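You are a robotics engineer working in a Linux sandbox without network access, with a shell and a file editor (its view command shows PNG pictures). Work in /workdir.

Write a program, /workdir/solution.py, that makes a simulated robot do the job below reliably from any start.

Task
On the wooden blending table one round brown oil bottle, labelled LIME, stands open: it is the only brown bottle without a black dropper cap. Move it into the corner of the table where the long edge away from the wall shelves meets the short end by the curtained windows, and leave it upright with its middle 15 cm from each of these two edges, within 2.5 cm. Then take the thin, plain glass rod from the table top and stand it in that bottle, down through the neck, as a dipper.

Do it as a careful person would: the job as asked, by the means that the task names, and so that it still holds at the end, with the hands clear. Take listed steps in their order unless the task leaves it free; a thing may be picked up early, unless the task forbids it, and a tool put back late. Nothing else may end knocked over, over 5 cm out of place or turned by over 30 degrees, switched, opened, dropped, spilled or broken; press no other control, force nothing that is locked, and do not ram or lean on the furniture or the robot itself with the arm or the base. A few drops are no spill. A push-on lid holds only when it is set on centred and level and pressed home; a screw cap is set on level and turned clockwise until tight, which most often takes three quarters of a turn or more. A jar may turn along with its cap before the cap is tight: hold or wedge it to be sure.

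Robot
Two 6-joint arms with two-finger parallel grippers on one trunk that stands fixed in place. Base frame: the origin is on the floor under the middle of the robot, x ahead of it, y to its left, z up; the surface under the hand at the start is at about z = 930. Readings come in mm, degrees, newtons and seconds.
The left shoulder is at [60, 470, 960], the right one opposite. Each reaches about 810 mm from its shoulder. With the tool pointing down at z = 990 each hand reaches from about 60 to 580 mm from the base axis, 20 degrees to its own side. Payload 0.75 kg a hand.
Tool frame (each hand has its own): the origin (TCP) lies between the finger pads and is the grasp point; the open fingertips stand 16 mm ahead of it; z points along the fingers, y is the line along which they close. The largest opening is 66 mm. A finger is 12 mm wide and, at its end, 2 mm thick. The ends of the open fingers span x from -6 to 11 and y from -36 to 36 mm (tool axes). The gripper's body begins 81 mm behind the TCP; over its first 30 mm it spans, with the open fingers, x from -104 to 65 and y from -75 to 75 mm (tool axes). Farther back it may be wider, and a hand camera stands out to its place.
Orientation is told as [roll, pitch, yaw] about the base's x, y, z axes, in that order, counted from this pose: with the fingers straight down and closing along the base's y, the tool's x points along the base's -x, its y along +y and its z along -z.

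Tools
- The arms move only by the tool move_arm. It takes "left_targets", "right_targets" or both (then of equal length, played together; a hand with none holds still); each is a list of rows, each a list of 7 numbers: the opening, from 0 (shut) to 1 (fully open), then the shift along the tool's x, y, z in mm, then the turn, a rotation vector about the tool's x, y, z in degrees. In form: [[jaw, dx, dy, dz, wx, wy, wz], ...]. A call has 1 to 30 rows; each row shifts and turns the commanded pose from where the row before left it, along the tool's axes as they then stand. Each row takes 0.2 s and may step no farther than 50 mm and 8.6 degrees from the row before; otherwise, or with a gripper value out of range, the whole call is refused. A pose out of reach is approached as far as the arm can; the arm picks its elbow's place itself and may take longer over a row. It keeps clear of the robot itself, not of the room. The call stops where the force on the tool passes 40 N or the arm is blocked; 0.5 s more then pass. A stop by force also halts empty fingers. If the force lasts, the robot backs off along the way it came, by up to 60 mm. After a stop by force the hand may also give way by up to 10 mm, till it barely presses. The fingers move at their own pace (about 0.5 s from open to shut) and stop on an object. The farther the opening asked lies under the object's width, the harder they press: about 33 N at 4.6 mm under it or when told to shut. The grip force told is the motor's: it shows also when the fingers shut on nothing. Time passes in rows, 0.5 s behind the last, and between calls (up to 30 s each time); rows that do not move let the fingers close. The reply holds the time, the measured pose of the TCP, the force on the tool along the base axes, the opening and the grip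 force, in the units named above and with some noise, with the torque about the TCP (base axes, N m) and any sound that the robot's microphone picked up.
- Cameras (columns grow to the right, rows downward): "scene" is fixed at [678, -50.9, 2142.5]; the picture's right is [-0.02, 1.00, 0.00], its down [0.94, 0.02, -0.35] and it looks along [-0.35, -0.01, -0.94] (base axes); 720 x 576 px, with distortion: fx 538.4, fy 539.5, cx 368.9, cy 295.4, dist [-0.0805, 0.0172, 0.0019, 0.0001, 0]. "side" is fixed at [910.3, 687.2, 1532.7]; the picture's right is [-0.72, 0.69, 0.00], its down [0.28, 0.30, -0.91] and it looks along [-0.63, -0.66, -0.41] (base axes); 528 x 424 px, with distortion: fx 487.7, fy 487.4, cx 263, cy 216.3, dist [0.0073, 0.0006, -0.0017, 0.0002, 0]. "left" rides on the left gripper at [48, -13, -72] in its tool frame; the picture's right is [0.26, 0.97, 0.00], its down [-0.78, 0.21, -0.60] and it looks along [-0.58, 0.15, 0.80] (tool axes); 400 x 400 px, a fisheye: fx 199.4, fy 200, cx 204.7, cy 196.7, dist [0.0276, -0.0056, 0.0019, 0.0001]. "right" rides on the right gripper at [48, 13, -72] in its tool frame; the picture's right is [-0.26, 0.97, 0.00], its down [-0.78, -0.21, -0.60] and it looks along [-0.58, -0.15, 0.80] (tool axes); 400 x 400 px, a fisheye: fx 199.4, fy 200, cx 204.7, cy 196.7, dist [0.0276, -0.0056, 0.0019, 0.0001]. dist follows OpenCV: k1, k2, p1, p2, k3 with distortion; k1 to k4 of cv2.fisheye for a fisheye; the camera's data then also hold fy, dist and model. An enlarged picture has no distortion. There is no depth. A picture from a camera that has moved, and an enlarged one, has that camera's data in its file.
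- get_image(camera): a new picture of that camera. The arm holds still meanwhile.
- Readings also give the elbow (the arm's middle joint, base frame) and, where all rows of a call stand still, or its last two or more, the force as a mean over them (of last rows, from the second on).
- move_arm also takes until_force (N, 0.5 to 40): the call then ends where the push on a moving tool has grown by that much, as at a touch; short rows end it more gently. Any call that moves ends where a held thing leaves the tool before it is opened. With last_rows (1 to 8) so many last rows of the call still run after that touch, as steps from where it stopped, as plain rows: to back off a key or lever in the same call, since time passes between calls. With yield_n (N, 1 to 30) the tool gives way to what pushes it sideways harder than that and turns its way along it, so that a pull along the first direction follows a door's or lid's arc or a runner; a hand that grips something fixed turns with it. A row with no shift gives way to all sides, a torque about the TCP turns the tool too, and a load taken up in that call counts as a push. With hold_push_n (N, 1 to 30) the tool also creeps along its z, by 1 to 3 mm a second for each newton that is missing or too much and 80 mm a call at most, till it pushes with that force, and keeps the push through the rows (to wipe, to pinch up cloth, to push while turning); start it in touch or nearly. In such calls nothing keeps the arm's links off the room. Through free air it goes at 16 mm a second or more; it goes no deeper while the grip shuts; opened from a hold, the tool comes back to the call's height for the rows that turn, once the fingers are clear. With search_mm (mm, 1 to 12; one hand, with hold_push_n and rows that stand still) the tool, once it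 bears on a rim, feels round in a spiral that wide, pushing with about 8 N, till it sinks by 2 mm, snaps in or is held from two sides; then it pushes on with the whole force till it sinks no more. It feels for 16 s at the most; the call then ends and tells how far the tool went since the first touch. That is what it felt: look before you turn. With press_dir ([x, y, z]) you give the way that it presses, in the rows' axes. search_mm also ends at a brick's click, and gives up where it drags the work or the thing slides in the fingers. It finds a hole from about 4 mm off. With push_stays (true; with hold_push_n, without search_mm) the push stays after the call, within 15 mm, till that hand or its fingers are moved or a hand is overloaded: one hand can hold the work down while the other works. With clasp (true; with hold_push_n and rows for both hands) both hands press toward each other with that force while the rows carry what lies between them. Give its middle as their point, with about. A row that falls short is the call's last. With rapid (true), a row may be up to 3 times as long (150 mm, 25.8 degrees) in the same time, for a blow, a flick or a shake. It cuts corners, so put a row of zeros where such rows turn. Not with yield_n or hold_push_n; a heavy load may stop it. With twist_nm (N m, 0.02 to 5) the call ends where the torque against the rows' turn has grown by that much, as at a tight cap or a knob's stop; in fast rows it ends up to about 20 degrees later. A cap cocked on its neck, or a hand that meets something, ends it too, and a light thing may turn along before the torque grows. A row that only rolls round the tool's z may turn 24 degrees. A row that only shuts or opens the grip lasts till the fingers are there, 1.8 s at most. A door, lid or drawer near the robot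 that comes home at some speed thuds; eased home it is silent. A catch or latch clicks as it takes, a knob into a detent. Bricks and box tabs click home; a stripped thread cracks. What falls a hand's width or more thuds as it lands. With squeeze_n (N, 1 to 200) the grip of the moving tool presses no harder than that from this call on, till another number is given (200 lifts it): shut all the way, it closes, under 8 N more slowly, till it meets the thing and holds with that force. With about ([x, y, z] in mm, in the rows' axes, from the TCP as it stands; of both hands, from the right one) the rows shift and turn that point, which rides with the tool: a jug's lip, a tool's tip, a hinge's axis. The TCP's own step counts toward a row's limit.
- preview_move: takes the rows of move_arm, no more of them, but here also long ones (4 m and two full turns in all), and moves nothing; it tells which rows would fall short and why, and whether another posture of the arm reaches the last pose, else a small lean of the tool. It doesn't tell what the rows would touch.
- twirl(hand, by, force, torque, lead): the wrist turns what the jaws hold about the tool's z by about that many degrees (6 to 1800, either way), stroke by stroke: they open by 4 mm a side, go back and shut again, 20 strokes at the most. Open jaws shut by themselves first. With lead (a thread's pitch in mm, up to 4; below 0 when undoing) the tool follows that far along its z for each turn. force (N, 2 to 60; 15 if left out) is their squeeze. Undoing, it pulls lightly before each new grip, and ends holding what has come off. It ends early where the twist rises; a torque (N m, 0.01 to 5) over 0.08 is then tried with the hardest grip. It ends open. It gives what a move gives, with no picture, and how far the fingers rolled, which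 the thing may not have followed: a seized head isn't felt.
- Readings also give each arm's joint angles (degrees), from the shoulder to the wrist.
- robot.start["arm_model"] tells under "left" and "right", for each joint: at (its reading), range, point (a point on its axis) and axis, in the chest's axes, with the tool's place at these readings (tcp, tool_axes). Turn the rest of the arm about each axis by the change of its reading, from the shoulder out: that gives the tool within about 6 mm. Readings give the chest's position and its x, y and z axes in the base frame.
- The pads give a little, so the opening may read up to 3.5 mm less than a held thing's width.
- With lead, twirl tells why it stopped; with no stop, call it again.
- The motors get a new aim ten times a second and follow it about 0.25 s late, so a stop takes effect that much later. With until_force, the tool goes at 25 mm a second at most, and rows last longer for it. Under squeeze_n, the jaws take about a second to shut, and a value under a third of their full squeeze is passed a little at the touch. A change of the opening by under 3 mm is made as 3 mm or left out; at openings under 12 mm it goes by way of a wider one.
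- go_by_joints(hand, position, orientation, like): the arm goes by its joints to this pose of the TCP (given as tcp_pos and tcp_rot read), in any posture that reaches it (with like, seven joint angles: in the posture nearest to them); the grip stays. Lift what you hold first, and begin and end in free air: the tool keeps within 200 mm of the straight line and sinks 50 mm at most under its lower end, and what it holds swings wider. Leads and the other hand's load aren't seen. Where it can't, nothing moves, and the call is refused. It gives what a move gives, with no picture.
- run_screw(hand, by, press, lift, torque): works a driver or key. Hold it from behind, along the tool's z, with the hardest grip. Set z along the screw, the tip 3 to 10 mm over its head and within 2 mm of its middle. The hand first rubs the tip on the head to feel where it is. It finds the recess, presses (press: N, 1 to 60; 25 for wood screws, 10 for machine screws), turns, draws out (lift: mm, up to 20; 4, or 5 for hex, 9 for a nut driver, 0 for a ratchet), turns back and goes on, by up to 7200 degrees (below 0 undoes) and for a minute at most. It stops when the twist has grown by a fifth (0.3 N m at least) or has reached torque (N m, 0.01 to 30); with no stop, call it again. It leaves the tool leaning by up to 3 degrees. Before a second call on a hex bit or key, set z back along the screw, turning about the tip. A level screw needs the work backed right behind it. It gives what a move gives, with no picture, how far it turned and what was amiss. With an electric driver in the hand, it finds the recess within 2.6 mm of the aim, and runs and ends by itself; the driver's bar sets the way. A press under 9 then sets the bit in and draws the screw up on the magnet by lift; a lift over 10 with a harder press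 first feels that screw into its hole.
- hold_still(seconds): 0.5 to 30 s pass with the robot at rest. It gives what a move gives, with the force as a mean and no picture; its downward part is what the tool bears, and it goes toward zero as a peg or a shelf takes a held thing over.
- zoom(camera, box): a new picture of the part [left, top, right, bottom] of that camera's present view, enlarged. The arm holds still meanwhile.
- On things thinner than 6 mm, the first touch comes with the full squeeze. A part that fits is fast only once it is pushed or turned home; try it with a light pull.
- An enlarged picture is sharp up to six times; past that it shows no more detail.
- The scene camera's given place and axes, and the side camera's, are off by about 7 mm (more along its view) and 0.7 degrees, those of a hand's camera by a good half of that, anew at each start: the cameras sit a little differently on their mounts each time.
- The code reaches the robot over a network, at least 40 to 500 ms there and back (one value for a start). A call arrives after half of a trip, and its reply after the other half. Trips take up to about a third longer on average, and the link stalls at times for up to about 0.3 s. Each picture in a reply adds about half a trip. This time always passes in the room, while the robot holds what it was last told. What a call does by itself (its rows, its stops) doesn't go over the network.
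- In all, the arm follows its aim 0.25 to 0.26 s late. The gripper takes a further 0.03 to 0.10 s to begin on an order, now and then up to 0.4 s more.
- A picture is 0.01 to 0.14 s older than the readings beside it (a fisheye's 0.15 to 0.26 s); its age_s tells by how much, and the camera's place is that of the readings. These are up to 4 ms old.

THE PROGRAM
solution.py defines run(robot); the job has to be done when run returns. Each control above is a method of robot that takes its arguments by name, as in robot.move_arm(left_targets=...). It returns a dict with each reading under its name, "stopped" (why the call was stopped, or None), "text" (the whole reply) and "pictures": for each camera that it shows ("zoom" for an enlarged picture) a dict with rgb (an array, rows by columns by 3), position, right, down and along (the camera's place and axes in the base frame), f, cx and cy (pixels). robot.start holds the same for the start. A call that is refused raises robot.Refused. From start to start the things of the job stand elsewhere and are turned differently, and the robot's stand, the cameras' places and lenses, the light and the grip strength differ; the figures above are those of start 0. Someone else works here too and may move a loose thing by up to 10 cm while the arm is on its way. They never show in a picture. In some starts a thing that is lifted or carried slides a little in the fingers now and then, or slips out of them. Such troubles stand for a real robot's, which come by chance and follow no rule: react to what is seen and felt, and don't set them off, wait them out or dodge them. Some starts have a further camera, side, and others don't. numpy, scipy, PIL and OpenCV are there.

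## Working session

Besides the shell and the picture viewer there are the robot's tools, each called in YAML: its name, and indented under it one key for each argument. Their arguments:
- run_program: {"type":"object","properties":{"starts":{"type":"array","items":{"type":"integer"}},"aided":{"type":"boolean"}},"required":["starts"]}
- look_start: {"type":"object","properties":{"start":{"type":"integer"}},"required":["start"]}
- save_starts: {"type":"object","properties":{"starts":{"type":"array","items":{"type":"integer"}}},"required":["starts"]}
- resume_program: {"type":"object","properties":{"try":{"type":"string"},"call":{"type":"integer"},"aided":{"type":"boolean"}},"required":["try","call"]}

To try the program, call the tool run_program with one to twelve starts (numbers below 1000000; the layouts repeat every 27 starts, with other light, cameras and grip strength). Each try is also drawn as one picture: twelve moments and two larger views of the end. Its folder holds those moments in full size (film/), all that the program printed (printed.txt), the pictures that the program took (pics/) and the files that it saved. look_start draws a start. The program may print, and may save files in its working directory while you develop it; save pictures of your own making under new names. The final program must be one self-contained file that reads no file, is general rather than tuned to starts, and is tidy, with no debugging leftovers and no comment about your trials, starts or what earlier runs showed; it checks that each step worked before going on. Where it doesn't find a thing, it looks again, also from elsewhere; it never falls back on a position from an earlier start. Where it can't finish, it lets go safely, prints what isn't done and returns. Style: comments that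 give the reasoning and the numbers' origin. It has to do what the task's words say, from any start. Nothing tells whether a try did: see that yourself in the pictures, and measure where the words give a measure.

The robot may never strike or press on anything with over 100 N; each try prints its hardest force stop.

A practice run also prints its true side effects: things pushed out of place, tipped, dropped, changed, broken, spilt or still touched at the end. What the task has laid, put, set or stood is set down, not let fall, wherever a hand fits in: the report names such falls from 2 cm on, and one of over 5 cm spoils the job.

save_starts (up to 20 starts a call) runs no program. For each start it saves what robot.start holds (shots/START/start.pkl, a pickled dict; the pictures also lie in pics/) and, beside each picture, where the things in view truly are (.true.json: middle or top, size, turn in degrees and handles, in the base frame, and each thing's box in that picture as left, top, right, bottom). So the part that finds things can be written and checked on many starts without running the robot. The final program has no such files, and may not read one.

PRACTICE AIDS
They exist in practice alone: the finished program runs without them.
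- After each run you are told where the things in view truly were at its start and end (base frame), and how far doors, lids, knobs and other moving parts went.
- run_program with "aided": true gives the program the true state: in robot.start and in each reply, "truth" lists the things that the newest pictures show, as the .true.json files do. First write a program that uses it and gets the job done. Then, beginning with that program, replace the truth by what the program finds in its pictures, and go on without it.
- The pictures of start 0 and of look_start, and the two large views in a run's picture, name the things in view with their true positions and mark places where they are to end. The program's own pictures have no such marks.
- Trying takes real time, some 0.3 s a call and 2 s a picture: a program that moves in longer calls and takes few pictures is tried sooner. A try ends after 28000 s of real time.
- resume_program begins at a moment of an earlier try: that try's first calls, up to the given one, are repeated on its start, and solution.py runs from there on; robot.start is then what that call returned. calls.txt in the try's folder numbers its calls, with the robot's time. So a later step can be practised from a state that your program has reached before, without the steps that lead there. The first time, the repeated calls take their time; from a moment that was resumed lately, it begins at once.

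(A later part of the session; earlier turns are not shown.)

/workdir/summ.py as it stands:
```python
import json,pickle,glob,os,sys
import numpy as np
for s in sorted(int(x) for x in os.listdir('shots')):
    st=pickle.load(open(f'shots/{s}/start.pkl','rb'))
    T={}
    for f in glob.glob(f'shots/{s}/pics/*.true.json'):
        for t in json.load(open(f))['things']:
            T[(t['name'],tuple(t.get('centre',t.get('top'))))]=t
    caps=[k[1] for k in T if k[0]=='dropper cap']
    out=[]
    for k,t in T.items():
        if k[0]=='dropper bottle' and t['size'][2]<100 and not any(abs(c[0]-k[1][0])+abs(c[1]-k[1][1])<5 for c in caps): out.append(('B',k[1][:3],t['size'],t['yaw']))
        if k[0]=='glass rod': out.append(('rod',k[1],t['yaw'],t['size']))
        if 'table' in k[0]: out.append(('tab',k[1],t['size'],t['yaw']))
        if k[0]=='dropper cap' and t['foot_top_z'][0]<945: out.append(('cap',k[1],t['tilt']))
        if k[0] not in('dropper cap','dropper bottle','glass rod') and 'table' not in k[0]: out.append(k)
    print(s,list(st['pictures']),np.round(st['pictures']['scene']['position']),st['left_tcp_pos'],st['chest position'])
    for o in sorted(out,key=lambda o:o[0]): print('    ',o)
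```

View /workdir/v/m0.png

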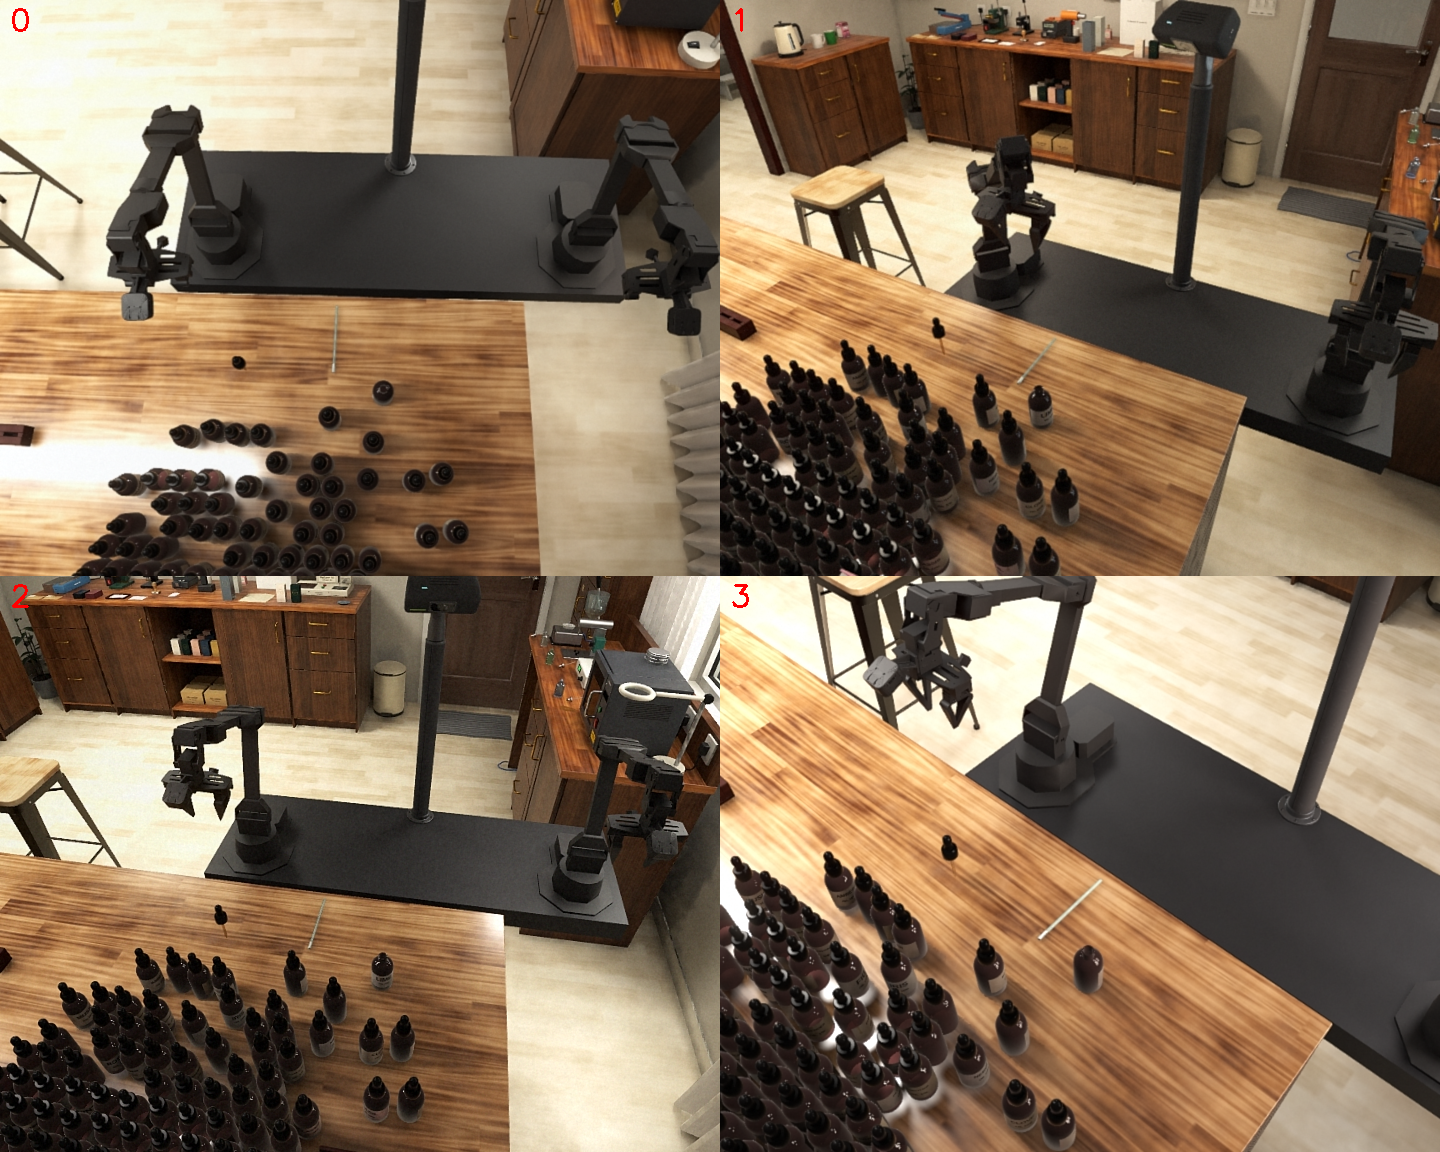

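View /workdir/v/m8.png

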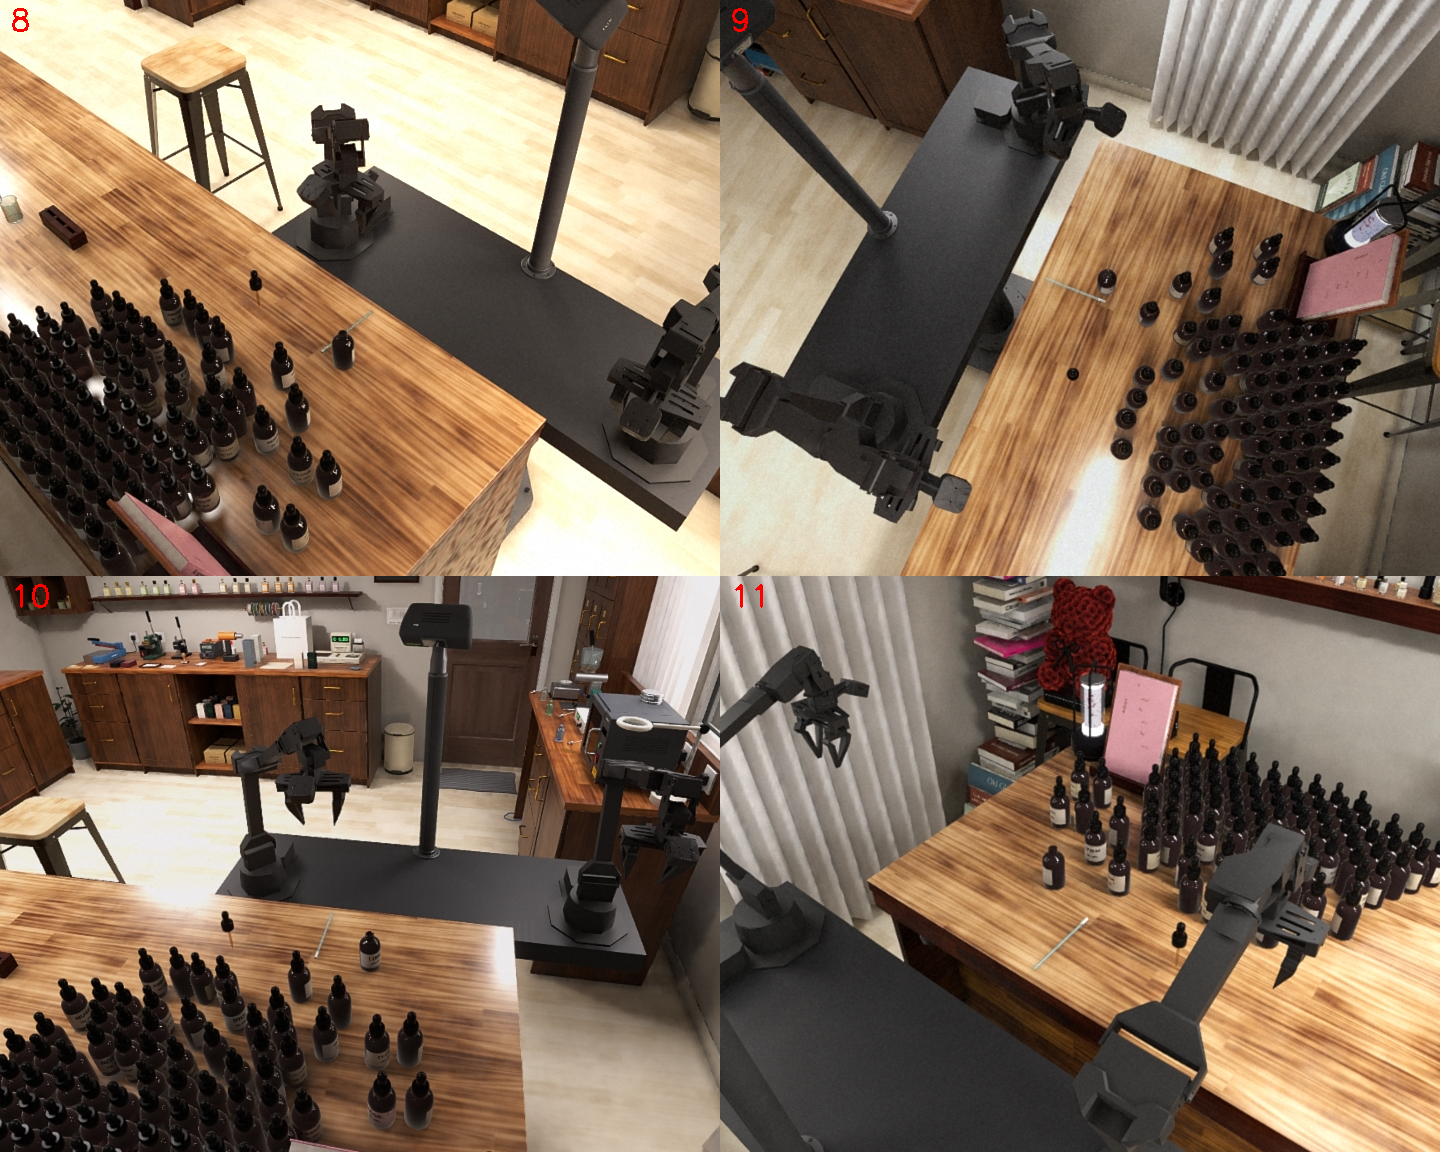

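View /workdir/v/m12.png

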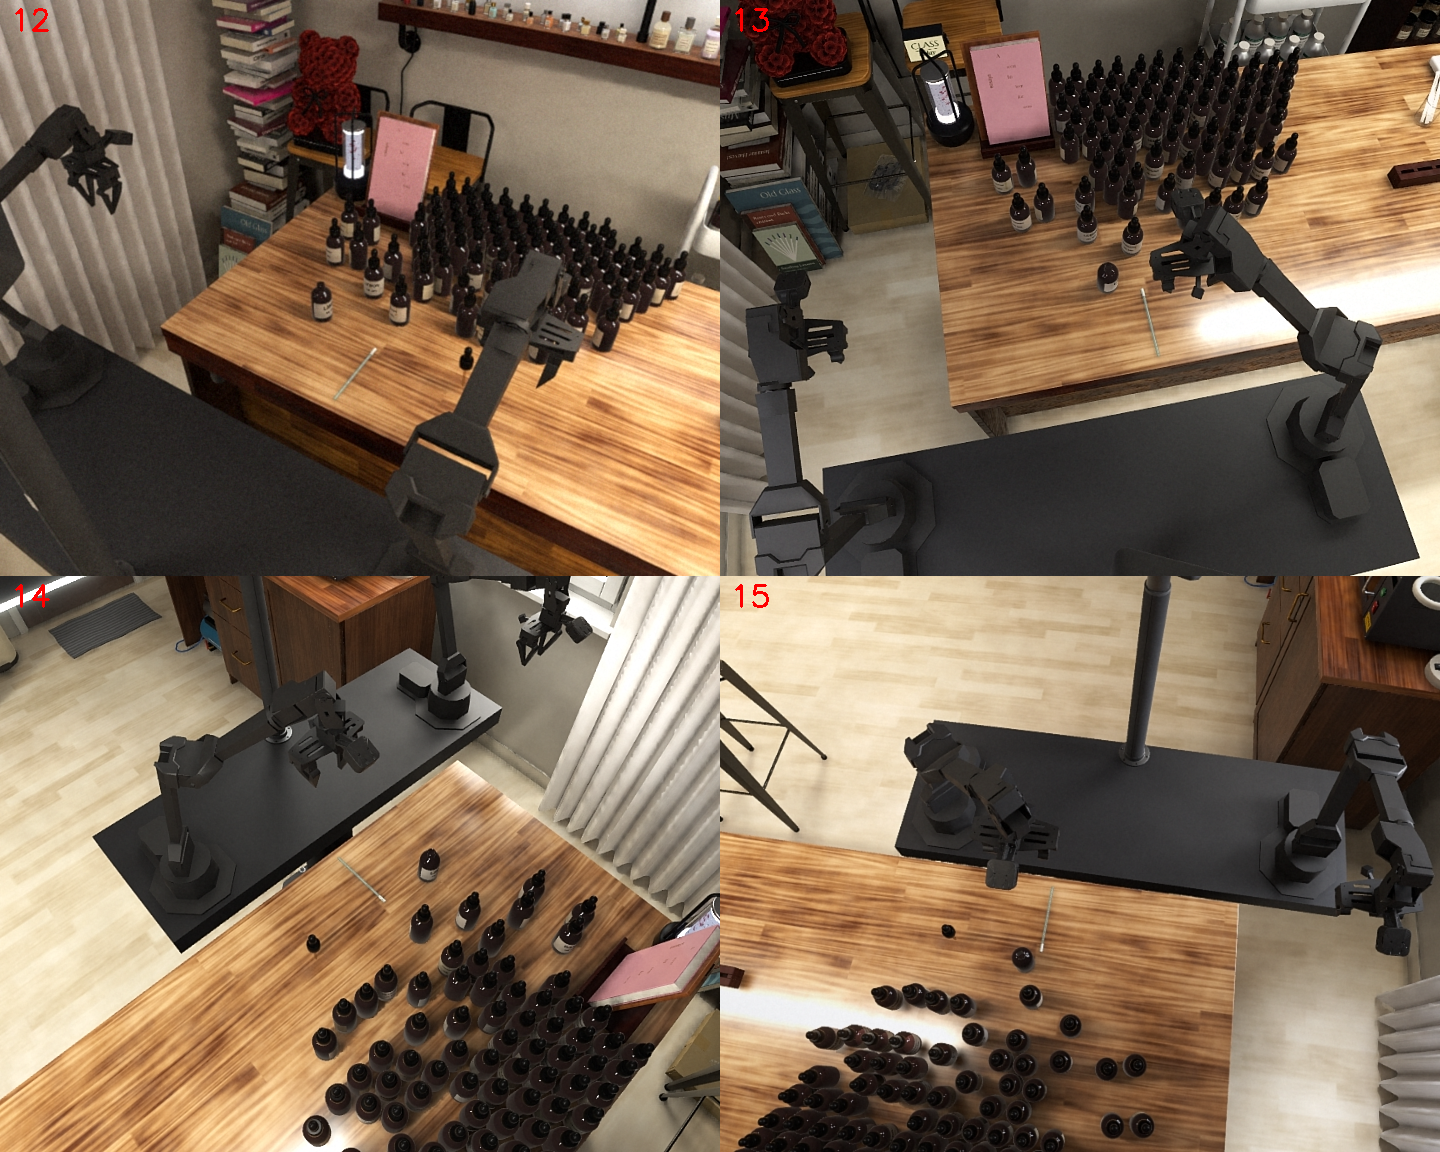

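View /workdir/v/m16.png

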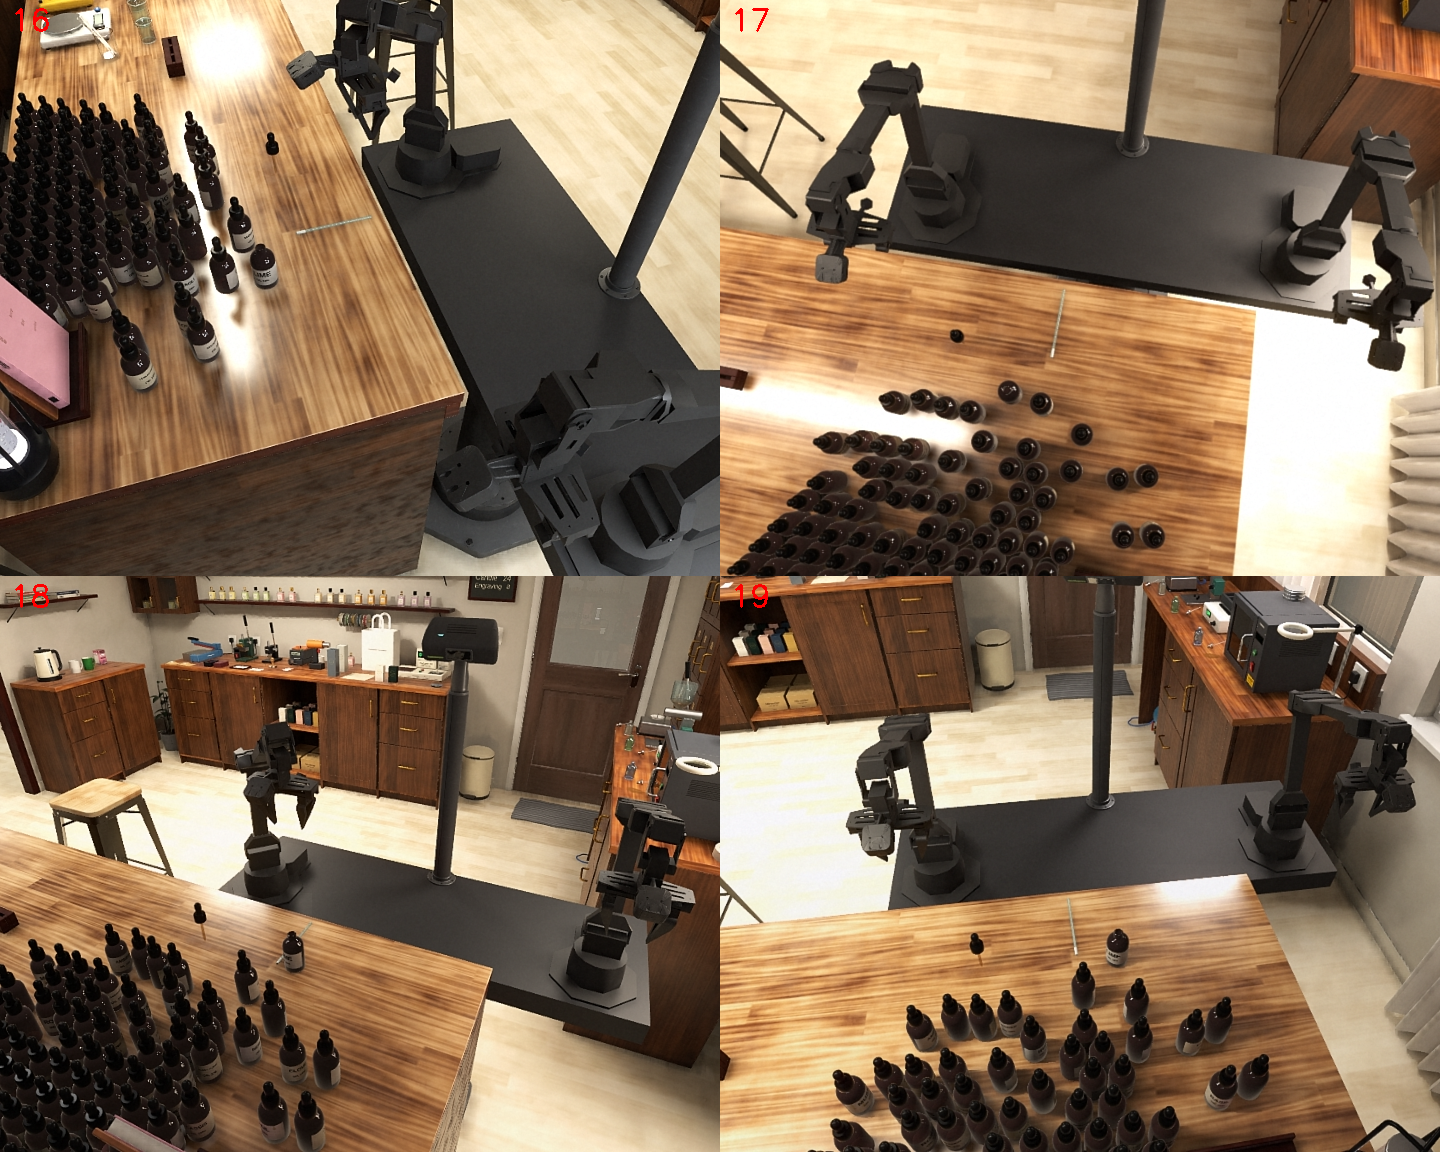

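save_starts:
  starts: [20,21,22,23,24,25,26,27,28,29,36,54,63,100,101,102,103,104,105,106]

```text
shots/20: start.pkl, pics/000_scene.true.json, pics/000_right.true.json, pics/000_left.true.json, pics/000_side.true.json
shots/21: start.pkl, pics/000_scene.true.json, pics/000_right.true.json, pics/000_left.true.json, pics/000_side.true.json
shots/22: start.pkl, pics/000_scene.true.json, pics/000_right.true.json, pics/000_left.true.json, pics/000_side.true.json
shots/23: start.pkl, pics/000_scene.true.json, pics/000_right.true.json, pics/000_left.true.json, pics/000_side.true.json
shots/24: start.pkl, pics/000_scene.true.json, pics/000_right.true.json, pics/000_left.true.json, pics/000_side.true.json
shots/25: start.pkl, pics/000_scene.true.json, pics/000_right.true.json, pics/000_left.true.json, pics/000_side.true.json
shots/26: start.pkl, pics/000_scene.true.json, pics/000_right.true.json, pics/000_left.true.json, pics/000_side.true.json
shots/27: start.pkl, pics/000_scene.true.json, pics/000_right.true.json, pics/000_left.true.json, pics/000_side.true.json
shots/28: start.pkl, pics/000_scene.true.json, pics/000_right.true.json, pics/000_left.true.json, pics/000_side.true.json
shots/29: start.pkl, pics/000_scene.true.json, pics/000_right.true.json, pics/000_left.true.json, pics/000_side.true.json
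shots/36: start.pkl, pics/000_scene.true.json, pics/000_right.true.json, pics/000_left.true.json, pics/000_side.true.json
shots/54: start.pkl, pics/000_scene.true.json, pics/000_right.true.json, pics/000_left.true.json, pics/000_side.true.json
shots/63: start.pkl, pics/000_scene.true.json, pics/000_right.true.json, pics/000_left.true.json, pics/000_side.true.json
shots/100: start.pkl, pics/000_scene.true.json, pics/000_right.true.json, pics/000_left.true.json, pics/000_side.true.json
shots/101: start.pkl, pics/000_scene.true.json, pics/000_right.true.json, pics/000_left.true.json, pics/000_side.true.json
shots/102: start.pkl, pics/000_scene.true.json, pics/000_right.true.json, pics/000_left.true.json, pics/000_side.true.json
shots/103: start.pkl, pics/000_scene.true.json, pics/000_right.true.json, pics/000_left.true.json, pics/000_side.true.json
shots/104: start.pkl, pics/000_scene.true.json, pics/000_right.true.json, pics/000_left.true.json, pics/000_side.true.json
shots/105: start.pkl, pics/000_scene.true.json, pics/000_right.true.json, pics/000_left.true.json, pics/000_side.true.json
shots/106: start.pkl, pics/000_scene.true.json, pics/000_right.true.json, pics/000_left.true.json, pics/000_side.true.json
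```

```bash
cd /workdir; cat > solution.py <<'E'
import numpy as np, pickle, cv2
def proj(p,P):
    d=np.array(P,float)-p['position']
    x,y,z=d@p['right'],d@p['down'],d@p['along']
    x/=z;y/=z
    k=p.get('dist',[0]*5); r=x*x+y*y; s=1+k[0]*r+k[1]*r*r
    return p['cx']+p['f']*x*s,p['cy']+p['f']*y*s
def run(robot):
    s=robot.start
    print([k for k in s]); print(dir(robot))
    print(str(s['truth'])[:600])
    for cam in('scene','side'):
        for P,h in(((469,-37,990),30),((340,-150,933),50),((390,150,930),120)):
            u,v=proj(s['pictures'][cam],P)
            r=robot.zoom(camera=cam,box=[u-h,v-h,u+h,v+h])
            print(r['text']); print({k:{a:(b if a!='rgb' else b.shape) for a,b in p.items()} for k,p in r['pictures'].items()})
    r=robot.zoom(camera='right',box=[300,30,400,160])
    print({k:{a:(b if a!='rgb' else b.shape) for a,b in p.items()} for k,p in r['pictures'].items()})
    r=robot.move_arm(right_targets=[[0.3,0,20,0,0,0,0]]*5)
    print(r['text'],list(r['pictures']))
    print(robot.preview_move(right_targets=[[0.3,0,600,0,0,0,0]]))
    r=robot.get_image(camera='right')
    print(r['text'],list(r['pictures']))
    r=robot.hold_still(seconds=0.5)
    print(r['text'],list(r['pictures']))
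E
```

```text
(no output)
```

run_program:
  starts: [0]
  aided: true

```text
start 0: the program crashed; ended at 1 s after 6 calls; force stops 0; side effects: none; picture: runs/003_start0/film.png
truly, at the start (base frame, mm): dropper bottle middle [469.0, -37.0, 977.0], turned -71.0 degrees; blending table left end top [360.0, -250.0, 930.0], turned -90.0 degrees; glass rod middle [340.0, -150.0, 933.0], turned -90.0 degrees; dropper cap middle [420.0, -350.0, 985.0], turned -90.0 degrees; dropper cap middle [562.0, -393.0, 1004.0], turned -43.0 degrees; dropper cap middle [576.0, -455.0, 1004.0], turned 167.0 degrees; dropper cap middle [568.0, -344.0, 1004.0], turned -133.0 degrees; dropper bottle middle [562.0, -393.0, 977.0], turned -43.0 degrees; dropper bottle middle [576.0, -455.0, 977.0], turned 167.0 degrees; dropper cap middle [568.0, -291.0, 1004.0], turned 72.0 degrees; dropper bottle middle [568.0, -344.0, 977.0], turned -133.0 degrees; dropper bottle middle [568.0, -291.0, 977.0], turned 72.0 degrees; dropper bottle middle [666.0, -450.0, 994.0], turned 146.0 degrees; dropper cap middle [623.0, -252.0, 1004.0], turned 142.0 degrees; dropper bottle middle [666.0, -501.0, 994.0], turned -145.0 degrees; dropper cap middle [680.0, -563.0, 1004.0], turned 162.0 degrees
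truly, at the end (base frame, mm): dropper bottle middle [469.0, -37.0, 977.0], turned -71.0 degrees; blending table left end top [360.0, -250.0, 930.0], turned -90.0 degrees; glass rod middle [340.0, -150.0, 933.0], turned -90.0 degrees; dropper cap middle [420.0, -350.0, 985.0], turned -90.0 degrees; dropper cap middle [562.0, -393.0, 1004.0], turned -43.0 degrees; dropper cap middle [576.0, -455.0, 1004.0], turned 167.0 degrees; dropper cap middle [568.0, -344.0, 1004.0], turned -133.0 degrees; dropper bottle middle [562.0, -393.0, 977.0], turned -43.0 degrees; dropper bottle middle [576.0, -455.0, 977.0], turned 167.0 degrees; dropper cap middle [568.0, -291.0, 1004.0], turned 72.0 degrees; dropper bottle middle [568.0, -344.0, 977.0], turned -133.0 degrees; dropper bottle middle [568.0, -291.0, 977.0], turned 72.0 degrees; dropper bottle middle [666.0, -450.0, 994.0], turned 146.0 degrees; dropper cap middle [623.0, -252.0, 1004.0], turned 142.0 degrees; dropper bottle middle [666.0, -501.0, 994.0], turned -145.0 degrees; dropper cap middle [680.0, -563.0, 1004.0], turned 162.0 degrees
: 'glass rod', 'centre': [340.0, -150.0, 933.0], 'size': [6.0, 6.0, 160.0], 'yaw': -90.0, 'tilt': 90, 'foot_top_z': [930.0, 936.0]}, {'name': 'dropper cap', 'centre': [420.0, -350.0, 985.0], 'size': [28.0, 28.0, 110.0], 'yaw': -90.0, 'tilt': 0, 'foot_top_z': [930.0, 1040.0]}, {'name': 'dropper cap', 'centre': [562.0, -393.0, 1004.0], 'size
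9.61 times; it has an f, cx and cy of its own
{'zoom': {'position': array([ 678. ,  -50.9, 2142.5]), 'right': array([-0.0227,  0.9997,  0.    ]), 'down': array([ 0.938 ,  0.0213, -0.3461]), 'along': array([-0.346 , -0.0078, -0.9382]), 'f': 5174.0, 'cx': 276.2, 'cy': -620.1, 'age_s': 0.119, 'rgb': (579, 720, 3)}}
5.78 times; it has an f, cx and cy of its own
{'zoom': {'position': array([ 678. ,  -50.9, 2142.5]), 'right': array([-0.0227,  0.9997,  0.    ]), 'down': array([ 0.938 ,  0.0213, -0.3461]), 'along': array([-0.346 , -0.0078, -0.9382]), 'f': 3109.9, 'cx': 588.0, 'cy': 42.1, 'age_s': 0.095, 'rgb': (579, 720, 3)}}
2.37 times; it has an f, cx and cy of its own
{'zoom': {'position': array([ 678. ,  -50.9, 2142.5]), 'right': array([-0.0227,  0.9997,  0.    ]), 'down': array([ 0.938 ,  0.0213, -0.3461]), 'along': array([-0.346 , -0.0078, -0.9382]), 'f': 1277.2, 'cx': 141.7, 'cy': 127.9, 'age_s': 0.115, 'rgb': (579, 720, 3)}}
7.07 times; it has an f, cx and cy of its own
{'zoom': {'position': array([ 910.3,  687.2, 1532.7]), 'right': array([-0.7239,  0.6899,  0.    ]), 'down': array([ 0.2827,  0.2967, -0.9122]), 'along': array([-0.6293, -0.6603, -0.4098]), 'f': 3448.2, 'cx': 899.6, 'cy': -336.1, 'age_s': 0.106, 'rgb': (425, 528, 3)}}
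4.24 times; it has an f, cx and cy of its own
{'zoom': {'position': array([ 910.3,  687.2, 1532.7]), 'right': array([-0.7239,  0.6899,  0.    ]), 'down': array([ 0.2827,  0.2967, -0.9122]), 'along': array([-0.6293, -0.6603, -0.4098]), 'f': 2069.5, 'cx': 558.4, 'cy': -33.6, 'age_s': 0.096, 'rgb': (425, 528, 3)}}
Traceback (most recent call last):
  File "solution.py", line 15, in run
    r=robot.zoom(camera=cam,box=[u-h,v-h,u+h,v+h])
Refused: 464.07679858092155 is not a number from 0 to 424
```

```bash
cd /workdir; ls runs/003_start0 runs/003_start0/pics; python3 summ.py | awk '/^[0-9]/{printf "\n%s ",$0; next} /cap|tab/{next} {printf "%s",$0}' | sed -e "s/\[46.0, 46.0, 93.0\]//; s/\[6.0, 6.0, 160.0\]//; s/'scene', 'right', 'left'//; s/  */ /g" | tail -20; python3 -c "
import cv2,glob,numpy as np
fs=sorted(glob.glob('runs/003_start0/pics/*zoom*.png'))
ims=[cv2.resize(cv2.imread(f),(600,482)) for f in fs]
cv2.imwrite('v/a.png',np.vstack([np.hstack([ims[0],ims[1]]),np.hstack([ims[3],ims[4]])]))
"
```

```text
runs/003_start0:
calls.txt
film
film.png
pics
printed.txt
solution.py

runs/003_start0/pics:
000_left.json
000_left.png
000_right.json
000_right.png
000_scene.json
000_scene.png
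000_side.json
000_side.png
001_zoom.json
001_zoom.png
002_zoom.json
002_zoom.png
003_zoom.json
003_zoom.png
004_zoom.json
004_zoom.png
005_zoom.json
005_zoom.png
20 [, 'side'] [ 684. 23. 2130.] [300.4, 470.5, 1157.8] [-0.1, 0.0, 960.1] ('B', (554.0, 24.0, 977.0), , 18.0) ('rod', (390.0, -100.0, 933.0), -90.0, )
21 [, 'side'] [ 952. -14. 1976.] [300.5, 470.4, 1158.0] [-0.1, -0.2, 959.9] ('B', (436.0, -54.0, 977.0), , -85.0) ('rod', (340.0, -150.0, 933.0), -90.0, )
22 [, 'side'] [ 695. 682. 1798.] [300.5, 469.9, 1158.1] [0.0, -0.1, 960.0] ('B', (505.0, -157.0, 977.0), , -76.0) ('rod', (390.0, -200.0, 933.0), -90.0, )
23 [, 'side'] [ 8. 615. 1898.] [300.4, 470.6, 1157.6] [0.1, 0.2, 960.1] ('B', (441.0, -87.0, 977.0), , -176.0) ('rod', (340.0, -150.0, 933.0), -90.0, )
24 [, 'side'] [1056. 322. 1758.] [300.5, 470.0, 1158.4] [0.0, -0.1, 959.9] ('B', (441.0, -78.0, 977.0), , -156.0) ('rod', (340.0, -150.0, 933.0), -90.0, )
25 [, 'side'] [1077. 415. 1671.] [300.5, 469.6, 1157.9] [-0.0, -0.0, 960.0] ('B', (485.0, -25.0, 977.0), , -8.0) ('rod', (340.0, -150.0, 933.0), -90.0, )
26 [, 'side'] [ 199. 634. 1923.] [301.0, 469.6, 1158.0] [0.2, 0.0, 960.1] ('B', (438.0, -187.0, 977.0), , -71.0) ('rod', (340.0, -150.0, 933.0), -90.0, )
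27 [, 'side'] [1004. -72. 1946.] [300.4, 469.8, 1158.2] [-0.2, 0.1, 960.0] ('B', (469.0, -37.0, 977.0), , -71.0) ('rod', (340.0, -150.0, 933.0), -90.0, )
28 [, 'side'] [ -97. -103. 2137.] [300.8, 469.5, 1158.0] [-0.0, 0.0, 960.0] ('B', (480.0, -53.0, 977.0), , 168.0) ('rod', (340.0, -150.0, 933.0), -90.0, )
29 [, 'side'] [ 820. -748. 1909.] [300.2, 469.7, 1157.8] [0.0, -0.0, 959.9] ('B', (531.0, -23.0, 977.0), , 110.0) ('rod', (390.0, -200.0, 933.0), -90.0, )
36 [, 'side'] [ 651. -158. 2030.] [297.3, 193.9, 1210.4] [0.1, -0.1, 960.0] ('B', (457.0, 38.0, 977.0), , 86.0) ('rod', (390.0, 0.0, 933.0), -90.0, )
54 [, 'side'] [ 872. 164. 2007.] [300.3, 469.7, 1158.4] [-0.0, -0.0, 959.9] ('B', (469.0, -37.0, 977.0), , -71.0) ('rod', (340.0, -150.0, 933.0), -90.0, )
63 [, 'side'] [ 344. -369. 2050.] [286.1, 209.7, 1210.8] [-0.0, 0.2, 960.1] ('B', (457.0, 38.0, 977.0), , 86.0) ('rod', (390.0, 0.0, 933.0), -90.0, )
100 [, 'side'] [ -30. 732. 1749.] [300.4, 469.6, 1157.8] [0.1, 0.0, 960.0] ('B', (440.0, -67.0, 977.0), , 53.0) ('rod', (340.0, -150.0, 933.0), -90.0, )
101 [, 'side'] [ 665. -218. 2131.] [300.5, 470.5, 1157.6] [0.0, -0.1, 960.1] ('B', (554.0, 24.0, 977.0), , 18.0) ('rod', (390.0, -100.0, 933.0), -90.0, )
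102 [, 'side'] [ 956. 112. 1948.] [300.6, 470.3, 1158.5] [0.2, -0.0, 960.0] ('B', (436.0, -54.0, 977.0), , -85.0) ('rod', (340.0, -150.0, 933.0), -90.0, )
103 [, 'side'] [1086. 386. 1767.] [300.6, 469.8, 1158.0] [0.1, 0.0, 960.0] ('B', (505.0, -157.0, 977.0), , -76.0) ('rod', (390.0, -200.0, 933.0), -90.0, )
104 [, 'side'] [1141. -23. 1784.] [300.6, 470.3, 1157.6] [0.2, -0.2, 960.2] ('B', (441.0, -87.0, 977.0), , -176.0) ('rod', (340.0, -150.0, 933.0), -90.0, )
105 [, 'side'] [ 689. 54. 2125.] [300.4, 470.2, 1158.6] [0.1, 0.0, 959.9] ('B', (441.0, -78.0, 977.0), , -156.0) ('rod', (340.0, -150.0, 933.0), -90.0, )
106 [, 'side'] [1085. 348. 1718.] [300.6, 469.7, 1158.0] [0.1, -0.1, 960.2] ('B', (485.0, -25.0, 977.0), , -8.0) ('rod', (340.0, -150.0, 933.0), -90.0, )
```

View /workdir/v/a.png

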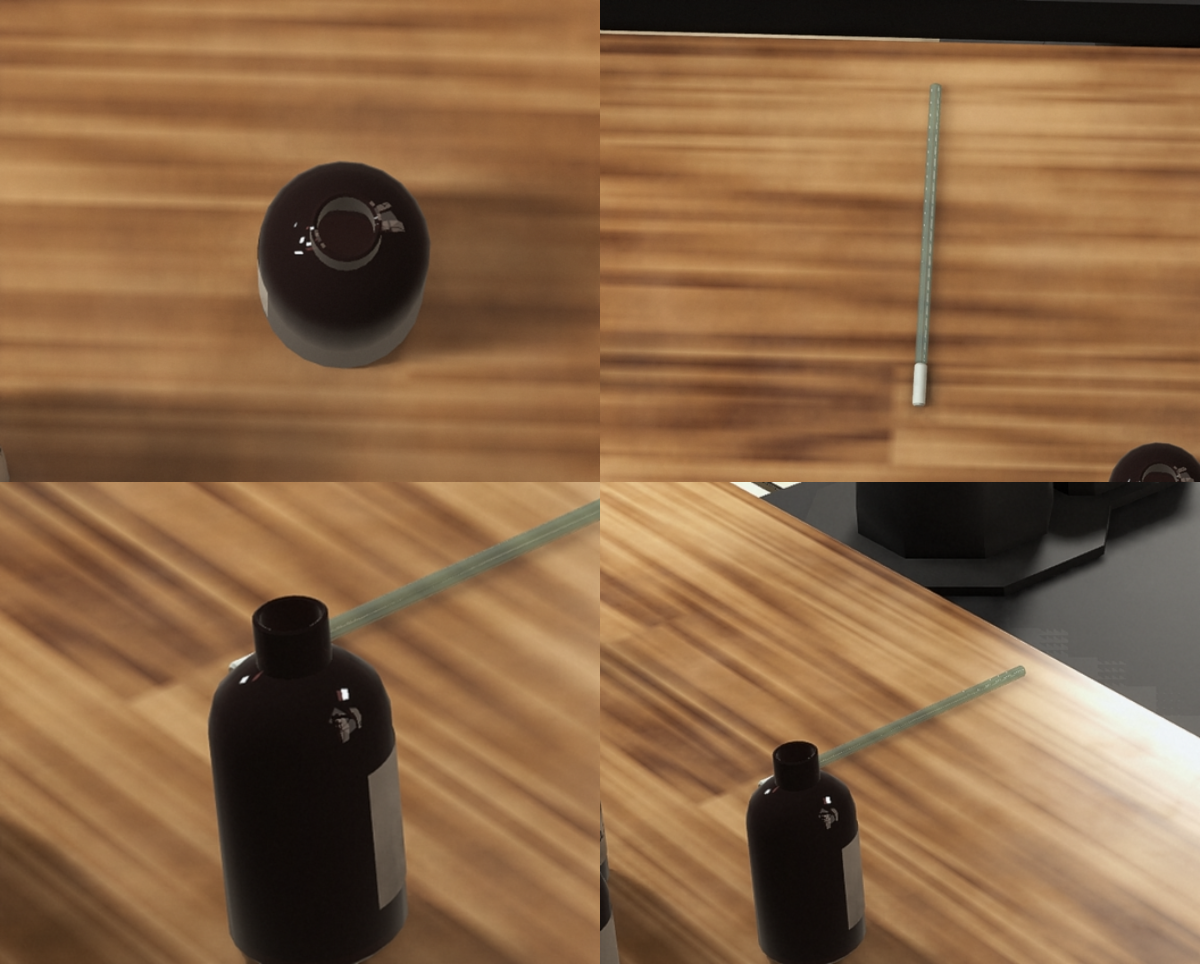

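```bash
mkdir -p /workdir/dev && cd /workdir && cat > dev/lib0.py <<'E'
import numpy as np, cv2, pickle
from scipy.spatial.transform import Rotation as Rot
DOWN=np.diag([-1.,1,-1])
def rpy2R(a): return Rot.from_euler('xyz',a,degrees=True).as_matrix()@DOWN
def aim(yaw,tilt,roll=0): return Rot.from_euler('ZYZ',[yaw,-tilt,roll],degrees=True).as_matrix()@DOWN
def rv(R): return Rot.from_matrix(R).as_rotvec(degrees=True)
def ex(v): return Rot.from_rotvec(v,degrees=True).as_matrix()
def proj(p,P):
    d=np.array(P,float)-p['position']
    x,y,z=d@p['right'],d@p['down'],d@p['along']
    x/=z;y/=z
    k=p.get('dist',[0]*5); r=x*x+y*y; s=1+k[0]*r+k[1]*r*r
    return p['cx']+p['f']*x*s,p['cy']+p['f']*y*s
SH={'left':np.array([60,470.,960]),'right':np.array([60,-470.,960])}
class Bot:
    def __init__(s,robot): s.r=robot; s.last=dict(robot.start); s.jaw={'left':1,'right':1}; s.log=[]; s.keep('start',robot.start)
    def keep(s,tag,r):
        s.log.append((tag,r))
    def pose(s,h): return np.array(s.last[h+'_tcp_pos']),rpy2R(s.last[h+'_tcp_rot'])
    def upd(s,r):
        s.last.update(r); return r
    def go(s,h,p,R,step=30,turn=7,**kw):
        p0,R0=s.pose(h); d=np.array(p)-p0; w=rv(R0.T@R)
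        n=int(max(1,np.ceil(np.linalg.norm(d)/step),np.ceil(np.linalg.norm(w)/turn)))
        rows=[]
        for i in range(n):
            Ri=R0@ex(w*i/n); rows.append([s.jaw[h],*map(float,Ri.T@d/n),*map(float,w/n)])
        for i in range(0,n,30): r=s.upd(s.r.move_arm(**{h+'_targets':rows[i:i+30]},**kw))
        return r
    def err(s,h,p,R):
        p0,R0=s.pose(h); return np.round(p0-p,1),np.round(rv(R0@R.T),1)
    def grip(s,h,j,**kw):
        s.jaw[h]=j; return s.upd(s.r.move_arm(**{h+'_targets':[[j,0,0,0,0,0,0]]*3},**kw))
    def zoom(s,cam,pts,pic=None,m=10):
        pic=pic or s.r.start['pictures'][cam]
        uv=np.array([proj(pic,P) for P in pts]); H,W=pic['rgb'].shape[:2]
        b=[max(0,uv[:,0].min()-m),max(0,uv[:,1].min()-m),min(W,uv[:,0].max()+m),min(H,uv[:,1].max()+m)]
        return s.r.zoom(camera=cam,box=[float(x) for x in b])
    def save(s): pickle.dump(s.log,open('log.pkl','wb'))
def thing(r,name):
    return [t for t in r['truth'] if t['name']==name]
def az(h,p): return np.degrees(np.arctan2(p[1]-SH[h][1],p[0]-SH[h][0]))
E
cat > dev/e1.py <<'E'
def run(robot):
    b=Bot(robot); st=robot.start
    rod=np.array(thing(st,'glass rod')[0]['centre']); cx,cy=rod[0]-100,rod[1]+450
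    bot=np.array(thing(st,'dropper bottle')[0]['centre']); print(bot)
    box=[(x,y,z) for x in(cx-20,cx+380) for y in (cy+30,cy-680) for z in(930,1060)]
    for c in('scene','side'): b.keep(c,b.zoom(c,box))
    for h,poses in(('right',[((330,-300,1150),35,35),((300,-130,1150),10,35),((450,-250,1170),60,30)]),('left',[((330,200,1150),-35,35),((300,50,1150),-15,35),((470,130,1170),-75,30)])):
        p0,R0=b.pose(h)
        for p,yaw,tilt in poses:
            R=aim(yaw,tilt); r=b.go(h,p,R); print(h,b.err(h,p,R),r['t'],list(r['pictures']))
            r=b.go(h,p,R); print('   ',b.err(h,p,R),r[h+'_ft_force'],r[h+'_joint angles'])
            b.keep(h,robot.get_image(camera=h))
        b.go(h,(250,SH[h][1],1160),aim(0,0))
    print(r['text'])
    print(robot.preview_move(right_targets=[[0.3,0,700,0,0,0,0]]))
    r=robot.zoom(camera='right',box=[100,20,300,220]); print(r['text'],{a:(v if a!='rgb' else v.shape) for a,v in r['pictures']['zoom'].items()})
    b.keep('hz',r)
    r=robot.zoom(camera='right',box=[280,30,380,130]); print(r['text'],{a:(v if a!='rgb' else v.shape) for a,v in r['pictures']['zoom'].items()})
    b.keep('hz',r)
    r=robot.get_image(camera='right'); print(r['text'],{a:(v if a!='rgb' else v.shape) for a,v in r['pictures']['right'].items()})
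    b.save()
E
cat dev/lib0.py dev/e1.py > solution.py
```

```text
(no output)
```

run_program:
  starts: [15]
  aided: true

```text
start 15: the program ran to its end; ended at 25 s after 26 calls; force stops 0; side effects: none; picture: runs/004_start15/film.png
truly, at the start (base frame, mm): dropper bottle middle [450.0, -181.0, 977.0], turned -17.0 degrees; blending table left end top [360.0, -250.0, 930.0], turned -90.0 degrees; glass rod middle [340.0, -150.0, 933.0], turned -90.0 degrees; dropper cap middle [420.0, -350.0, 985.0], turned -90.0 degrees; dropper cap middle [527.0, -150.0, 1004.0], turned -126.0 degrees; dropper bottle middle [527.0, -150.0, 977.0], turned -126.0 degrees; dropper cap middle [568.0, -291.0, 1004.0], turned 72.0 degrees; dropper cap middle [575.0, -55.0, 1004.0], turned -73.0 degrees; dropper cap middle [568.0, -344.0, 1004.0], turned -133.0 degrees; dropper bottle middle [568.0, -291.0, 977.0], turned 72.0 degrees; dropper cap middle [622.0, -253.0, 1004.0], turned 142.0 degrees; dropper cap middle [562.0, -394.0, 1004.0], turned -43.0 degrees; dropper bottle middle [575.0, -55.0, 977.0], turned -73.0 degrees; dropper bottle middle [568.0, -344.0, 977.0], turned -133.0 degrees; dropper bottle middle [622.0, -160.0, 994.0], turned 35.0 degrees; dropper bottle middle [622.0, -253.0, 977.0], turned 142.0 degrees
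truly, at the end (base frame, mm): dropper bottle middle [450.0, -181.0, 977.0], turned -17.0 degrees; blending table left end top [360.0, -250.0, 930.0], turned -90.0 degrees; glass rod middle [340.0, -150.0, 933.0], turned -90.0 degrees; dropper cap middle [420.0, -350.0, 985.0], turned -90.0 degrees; dropper cap middle [562.0, -394.0, 1004.0], turned -43.0 degrees; dropper cap middle [576.0, -455.0, 1004.0], turned 167.0 degrees; dropper cap middle [568.0, -344.0, 1004.0], turned -133.0 degrees; dropper bottle middle [562.0, -394.0, 977.0], turned -43.0 degrees; dropper bottle middle [576.0, -455.0, 977.0], turned 167.0 degrees; dropper cap middle [568.0, -291.0, 1004.0], turned 72.0 degrees; dropper bottle middle [568.0, -344.0, 977.0], turned -133.0 degrees; dropper bottle middle [568.0, -291.0, 977.0], turned 72.0 degrees; dropper cap middle [527.0, -150.0, 1004.0], turned -126.0 degrees; dropper cap middle [622.0, -253.0, 1004.0], turned 142.0 degrees
size': [28.0, 28.0, 110.0], 'yaw': -90.0, 'tilt': 0, 'foot_top_z': [930.0, 1040.0]}, {'name': 'dropper cap', 'centre': [562.0, -394.0, 1004.0], 'size': [28.0, 28.0, 110.0], 'yaw': -43.0, 'tilt': 0, 'foot_top_z': [949.0, 1059.0]}, {'name': 'dropper cap', 'centre': [576.0, -455.0, 1004.0], 'size': [28.0, 28.0, 110.0], 'yaw': 167.0, 'tilt': 0, 'foot_top_z': [949.0, 1059.0]}, {'name': 'dropper cap', 'centre': [568.0, -344.0, 1004.0], 'size': [28.0, 28.0, 110.0], 'yaw': -133.0, 'tilt': 0, 'foot_top_z': [949.0, 1059.0]}, {'name': 'dropper bottle', 'centre': [562.0, -394.0, 977.0], 'size': [46.0, 46.0, 93.0], 'yaw': -43.0, 'tilt': 0, 'foot_top_z': [930.0, 1023.0]}, {'name': 'dropper bottle', 'centre': [576.0, -455.0, 977.0], 'size': [46.0, 46.0, 93.0], 'yaw': 167.0, 'tilt': 0, 'foot_top_z': [930.0, 1023.0]}, {'name': 'dropper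 cap', 'centre': [568.0, -291.0, 1004.0], 'size': [28.0, 28.0, 110.0], 'yaw': 72.0, 'tilt': 0, 'foot_top_z': [949.0, 1059.0]}, {'name': 'dropper bottle', 'centre': [568.0, -344.0, 977.0], 'size': [46.0, 46.0, 93.0], 'yaw': -133.0, 'tilt': 0, 'foot_top_z': [930.0, 1023.0]}, {'name': 'dropper bottle', 'centre': [568.0, -291.0, 977.0], 'size': [46.0, 46.0, 93.0], 'yaw': 72.0, 'tilt': 0, 'foot_top_z': [930.0, 1023.0]}, {'name': 'dropper cap', 'centre': [527.0, -150.0, 1004.0], 'size': [28.0, 28.0, 110.0], 'yaw': -126.0, 'tilt': 0, 'foot_top_z': [949.0, 1059.0]}, {'name': 'dropper cap', 'centre': [622.0, -253.0, 1004.0], 'size': [28.0, 28.0, 110.0], 'yaw': 142.0, 'tilt': 0, 'foot_top_z': [949.0, 1059.0]}], 'pictures': {}}
1.32 times; it has an f, cx and cy of its own {'position': array([ 204.7, -459.9, 1229.7]), 'right': array([0.2516, 0.9677, 0.0112]), 'down': array([ 0.7765, -0.2088,  0.5944]), 'along': array([ 0.5776, -0.1408, -0.804 ]), 'f': 264.2, 'cx': 211.6, 'cy': 361.1, 'age_s': 0.219, 'rgb': (400, 400, 3)}
1.13 times; it has an f, cx and cy of its own {'position': array([ 204.7, -459.9, 1229.7]), 'right': array([0.2516, 0.9677, 0.0112]), 'down': array([ 0.7765, -0.2088,  0.5944]), 'along': array([ 0.5776, -0.1408, -0.8041]), 'f': 224.4, 'cx': -81.4, 'cy': 481.0, 'age_s': 0.219, 'rgb': (400, 400, 3)}
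taken {'position': array([ 204.7, -459.9, 1229.7]), 'right': array([0.2516, 0.9677, 0.0112]), 'down': array([ 0.7765, -0.2088,  0.5944]), 'along': array([ 0.5776, -0.1408, -0.8041]), 'f': 199.4, 'cx': 204.7, 'cy': 196.7, 'fy': 200.0, 'dist': array([ 0.0276, -0.0056,  0.0019,  0.0001]), 'model': 'fisheye', 'age_s': 0.228, 'rgb': (400, 400, 3)}
```

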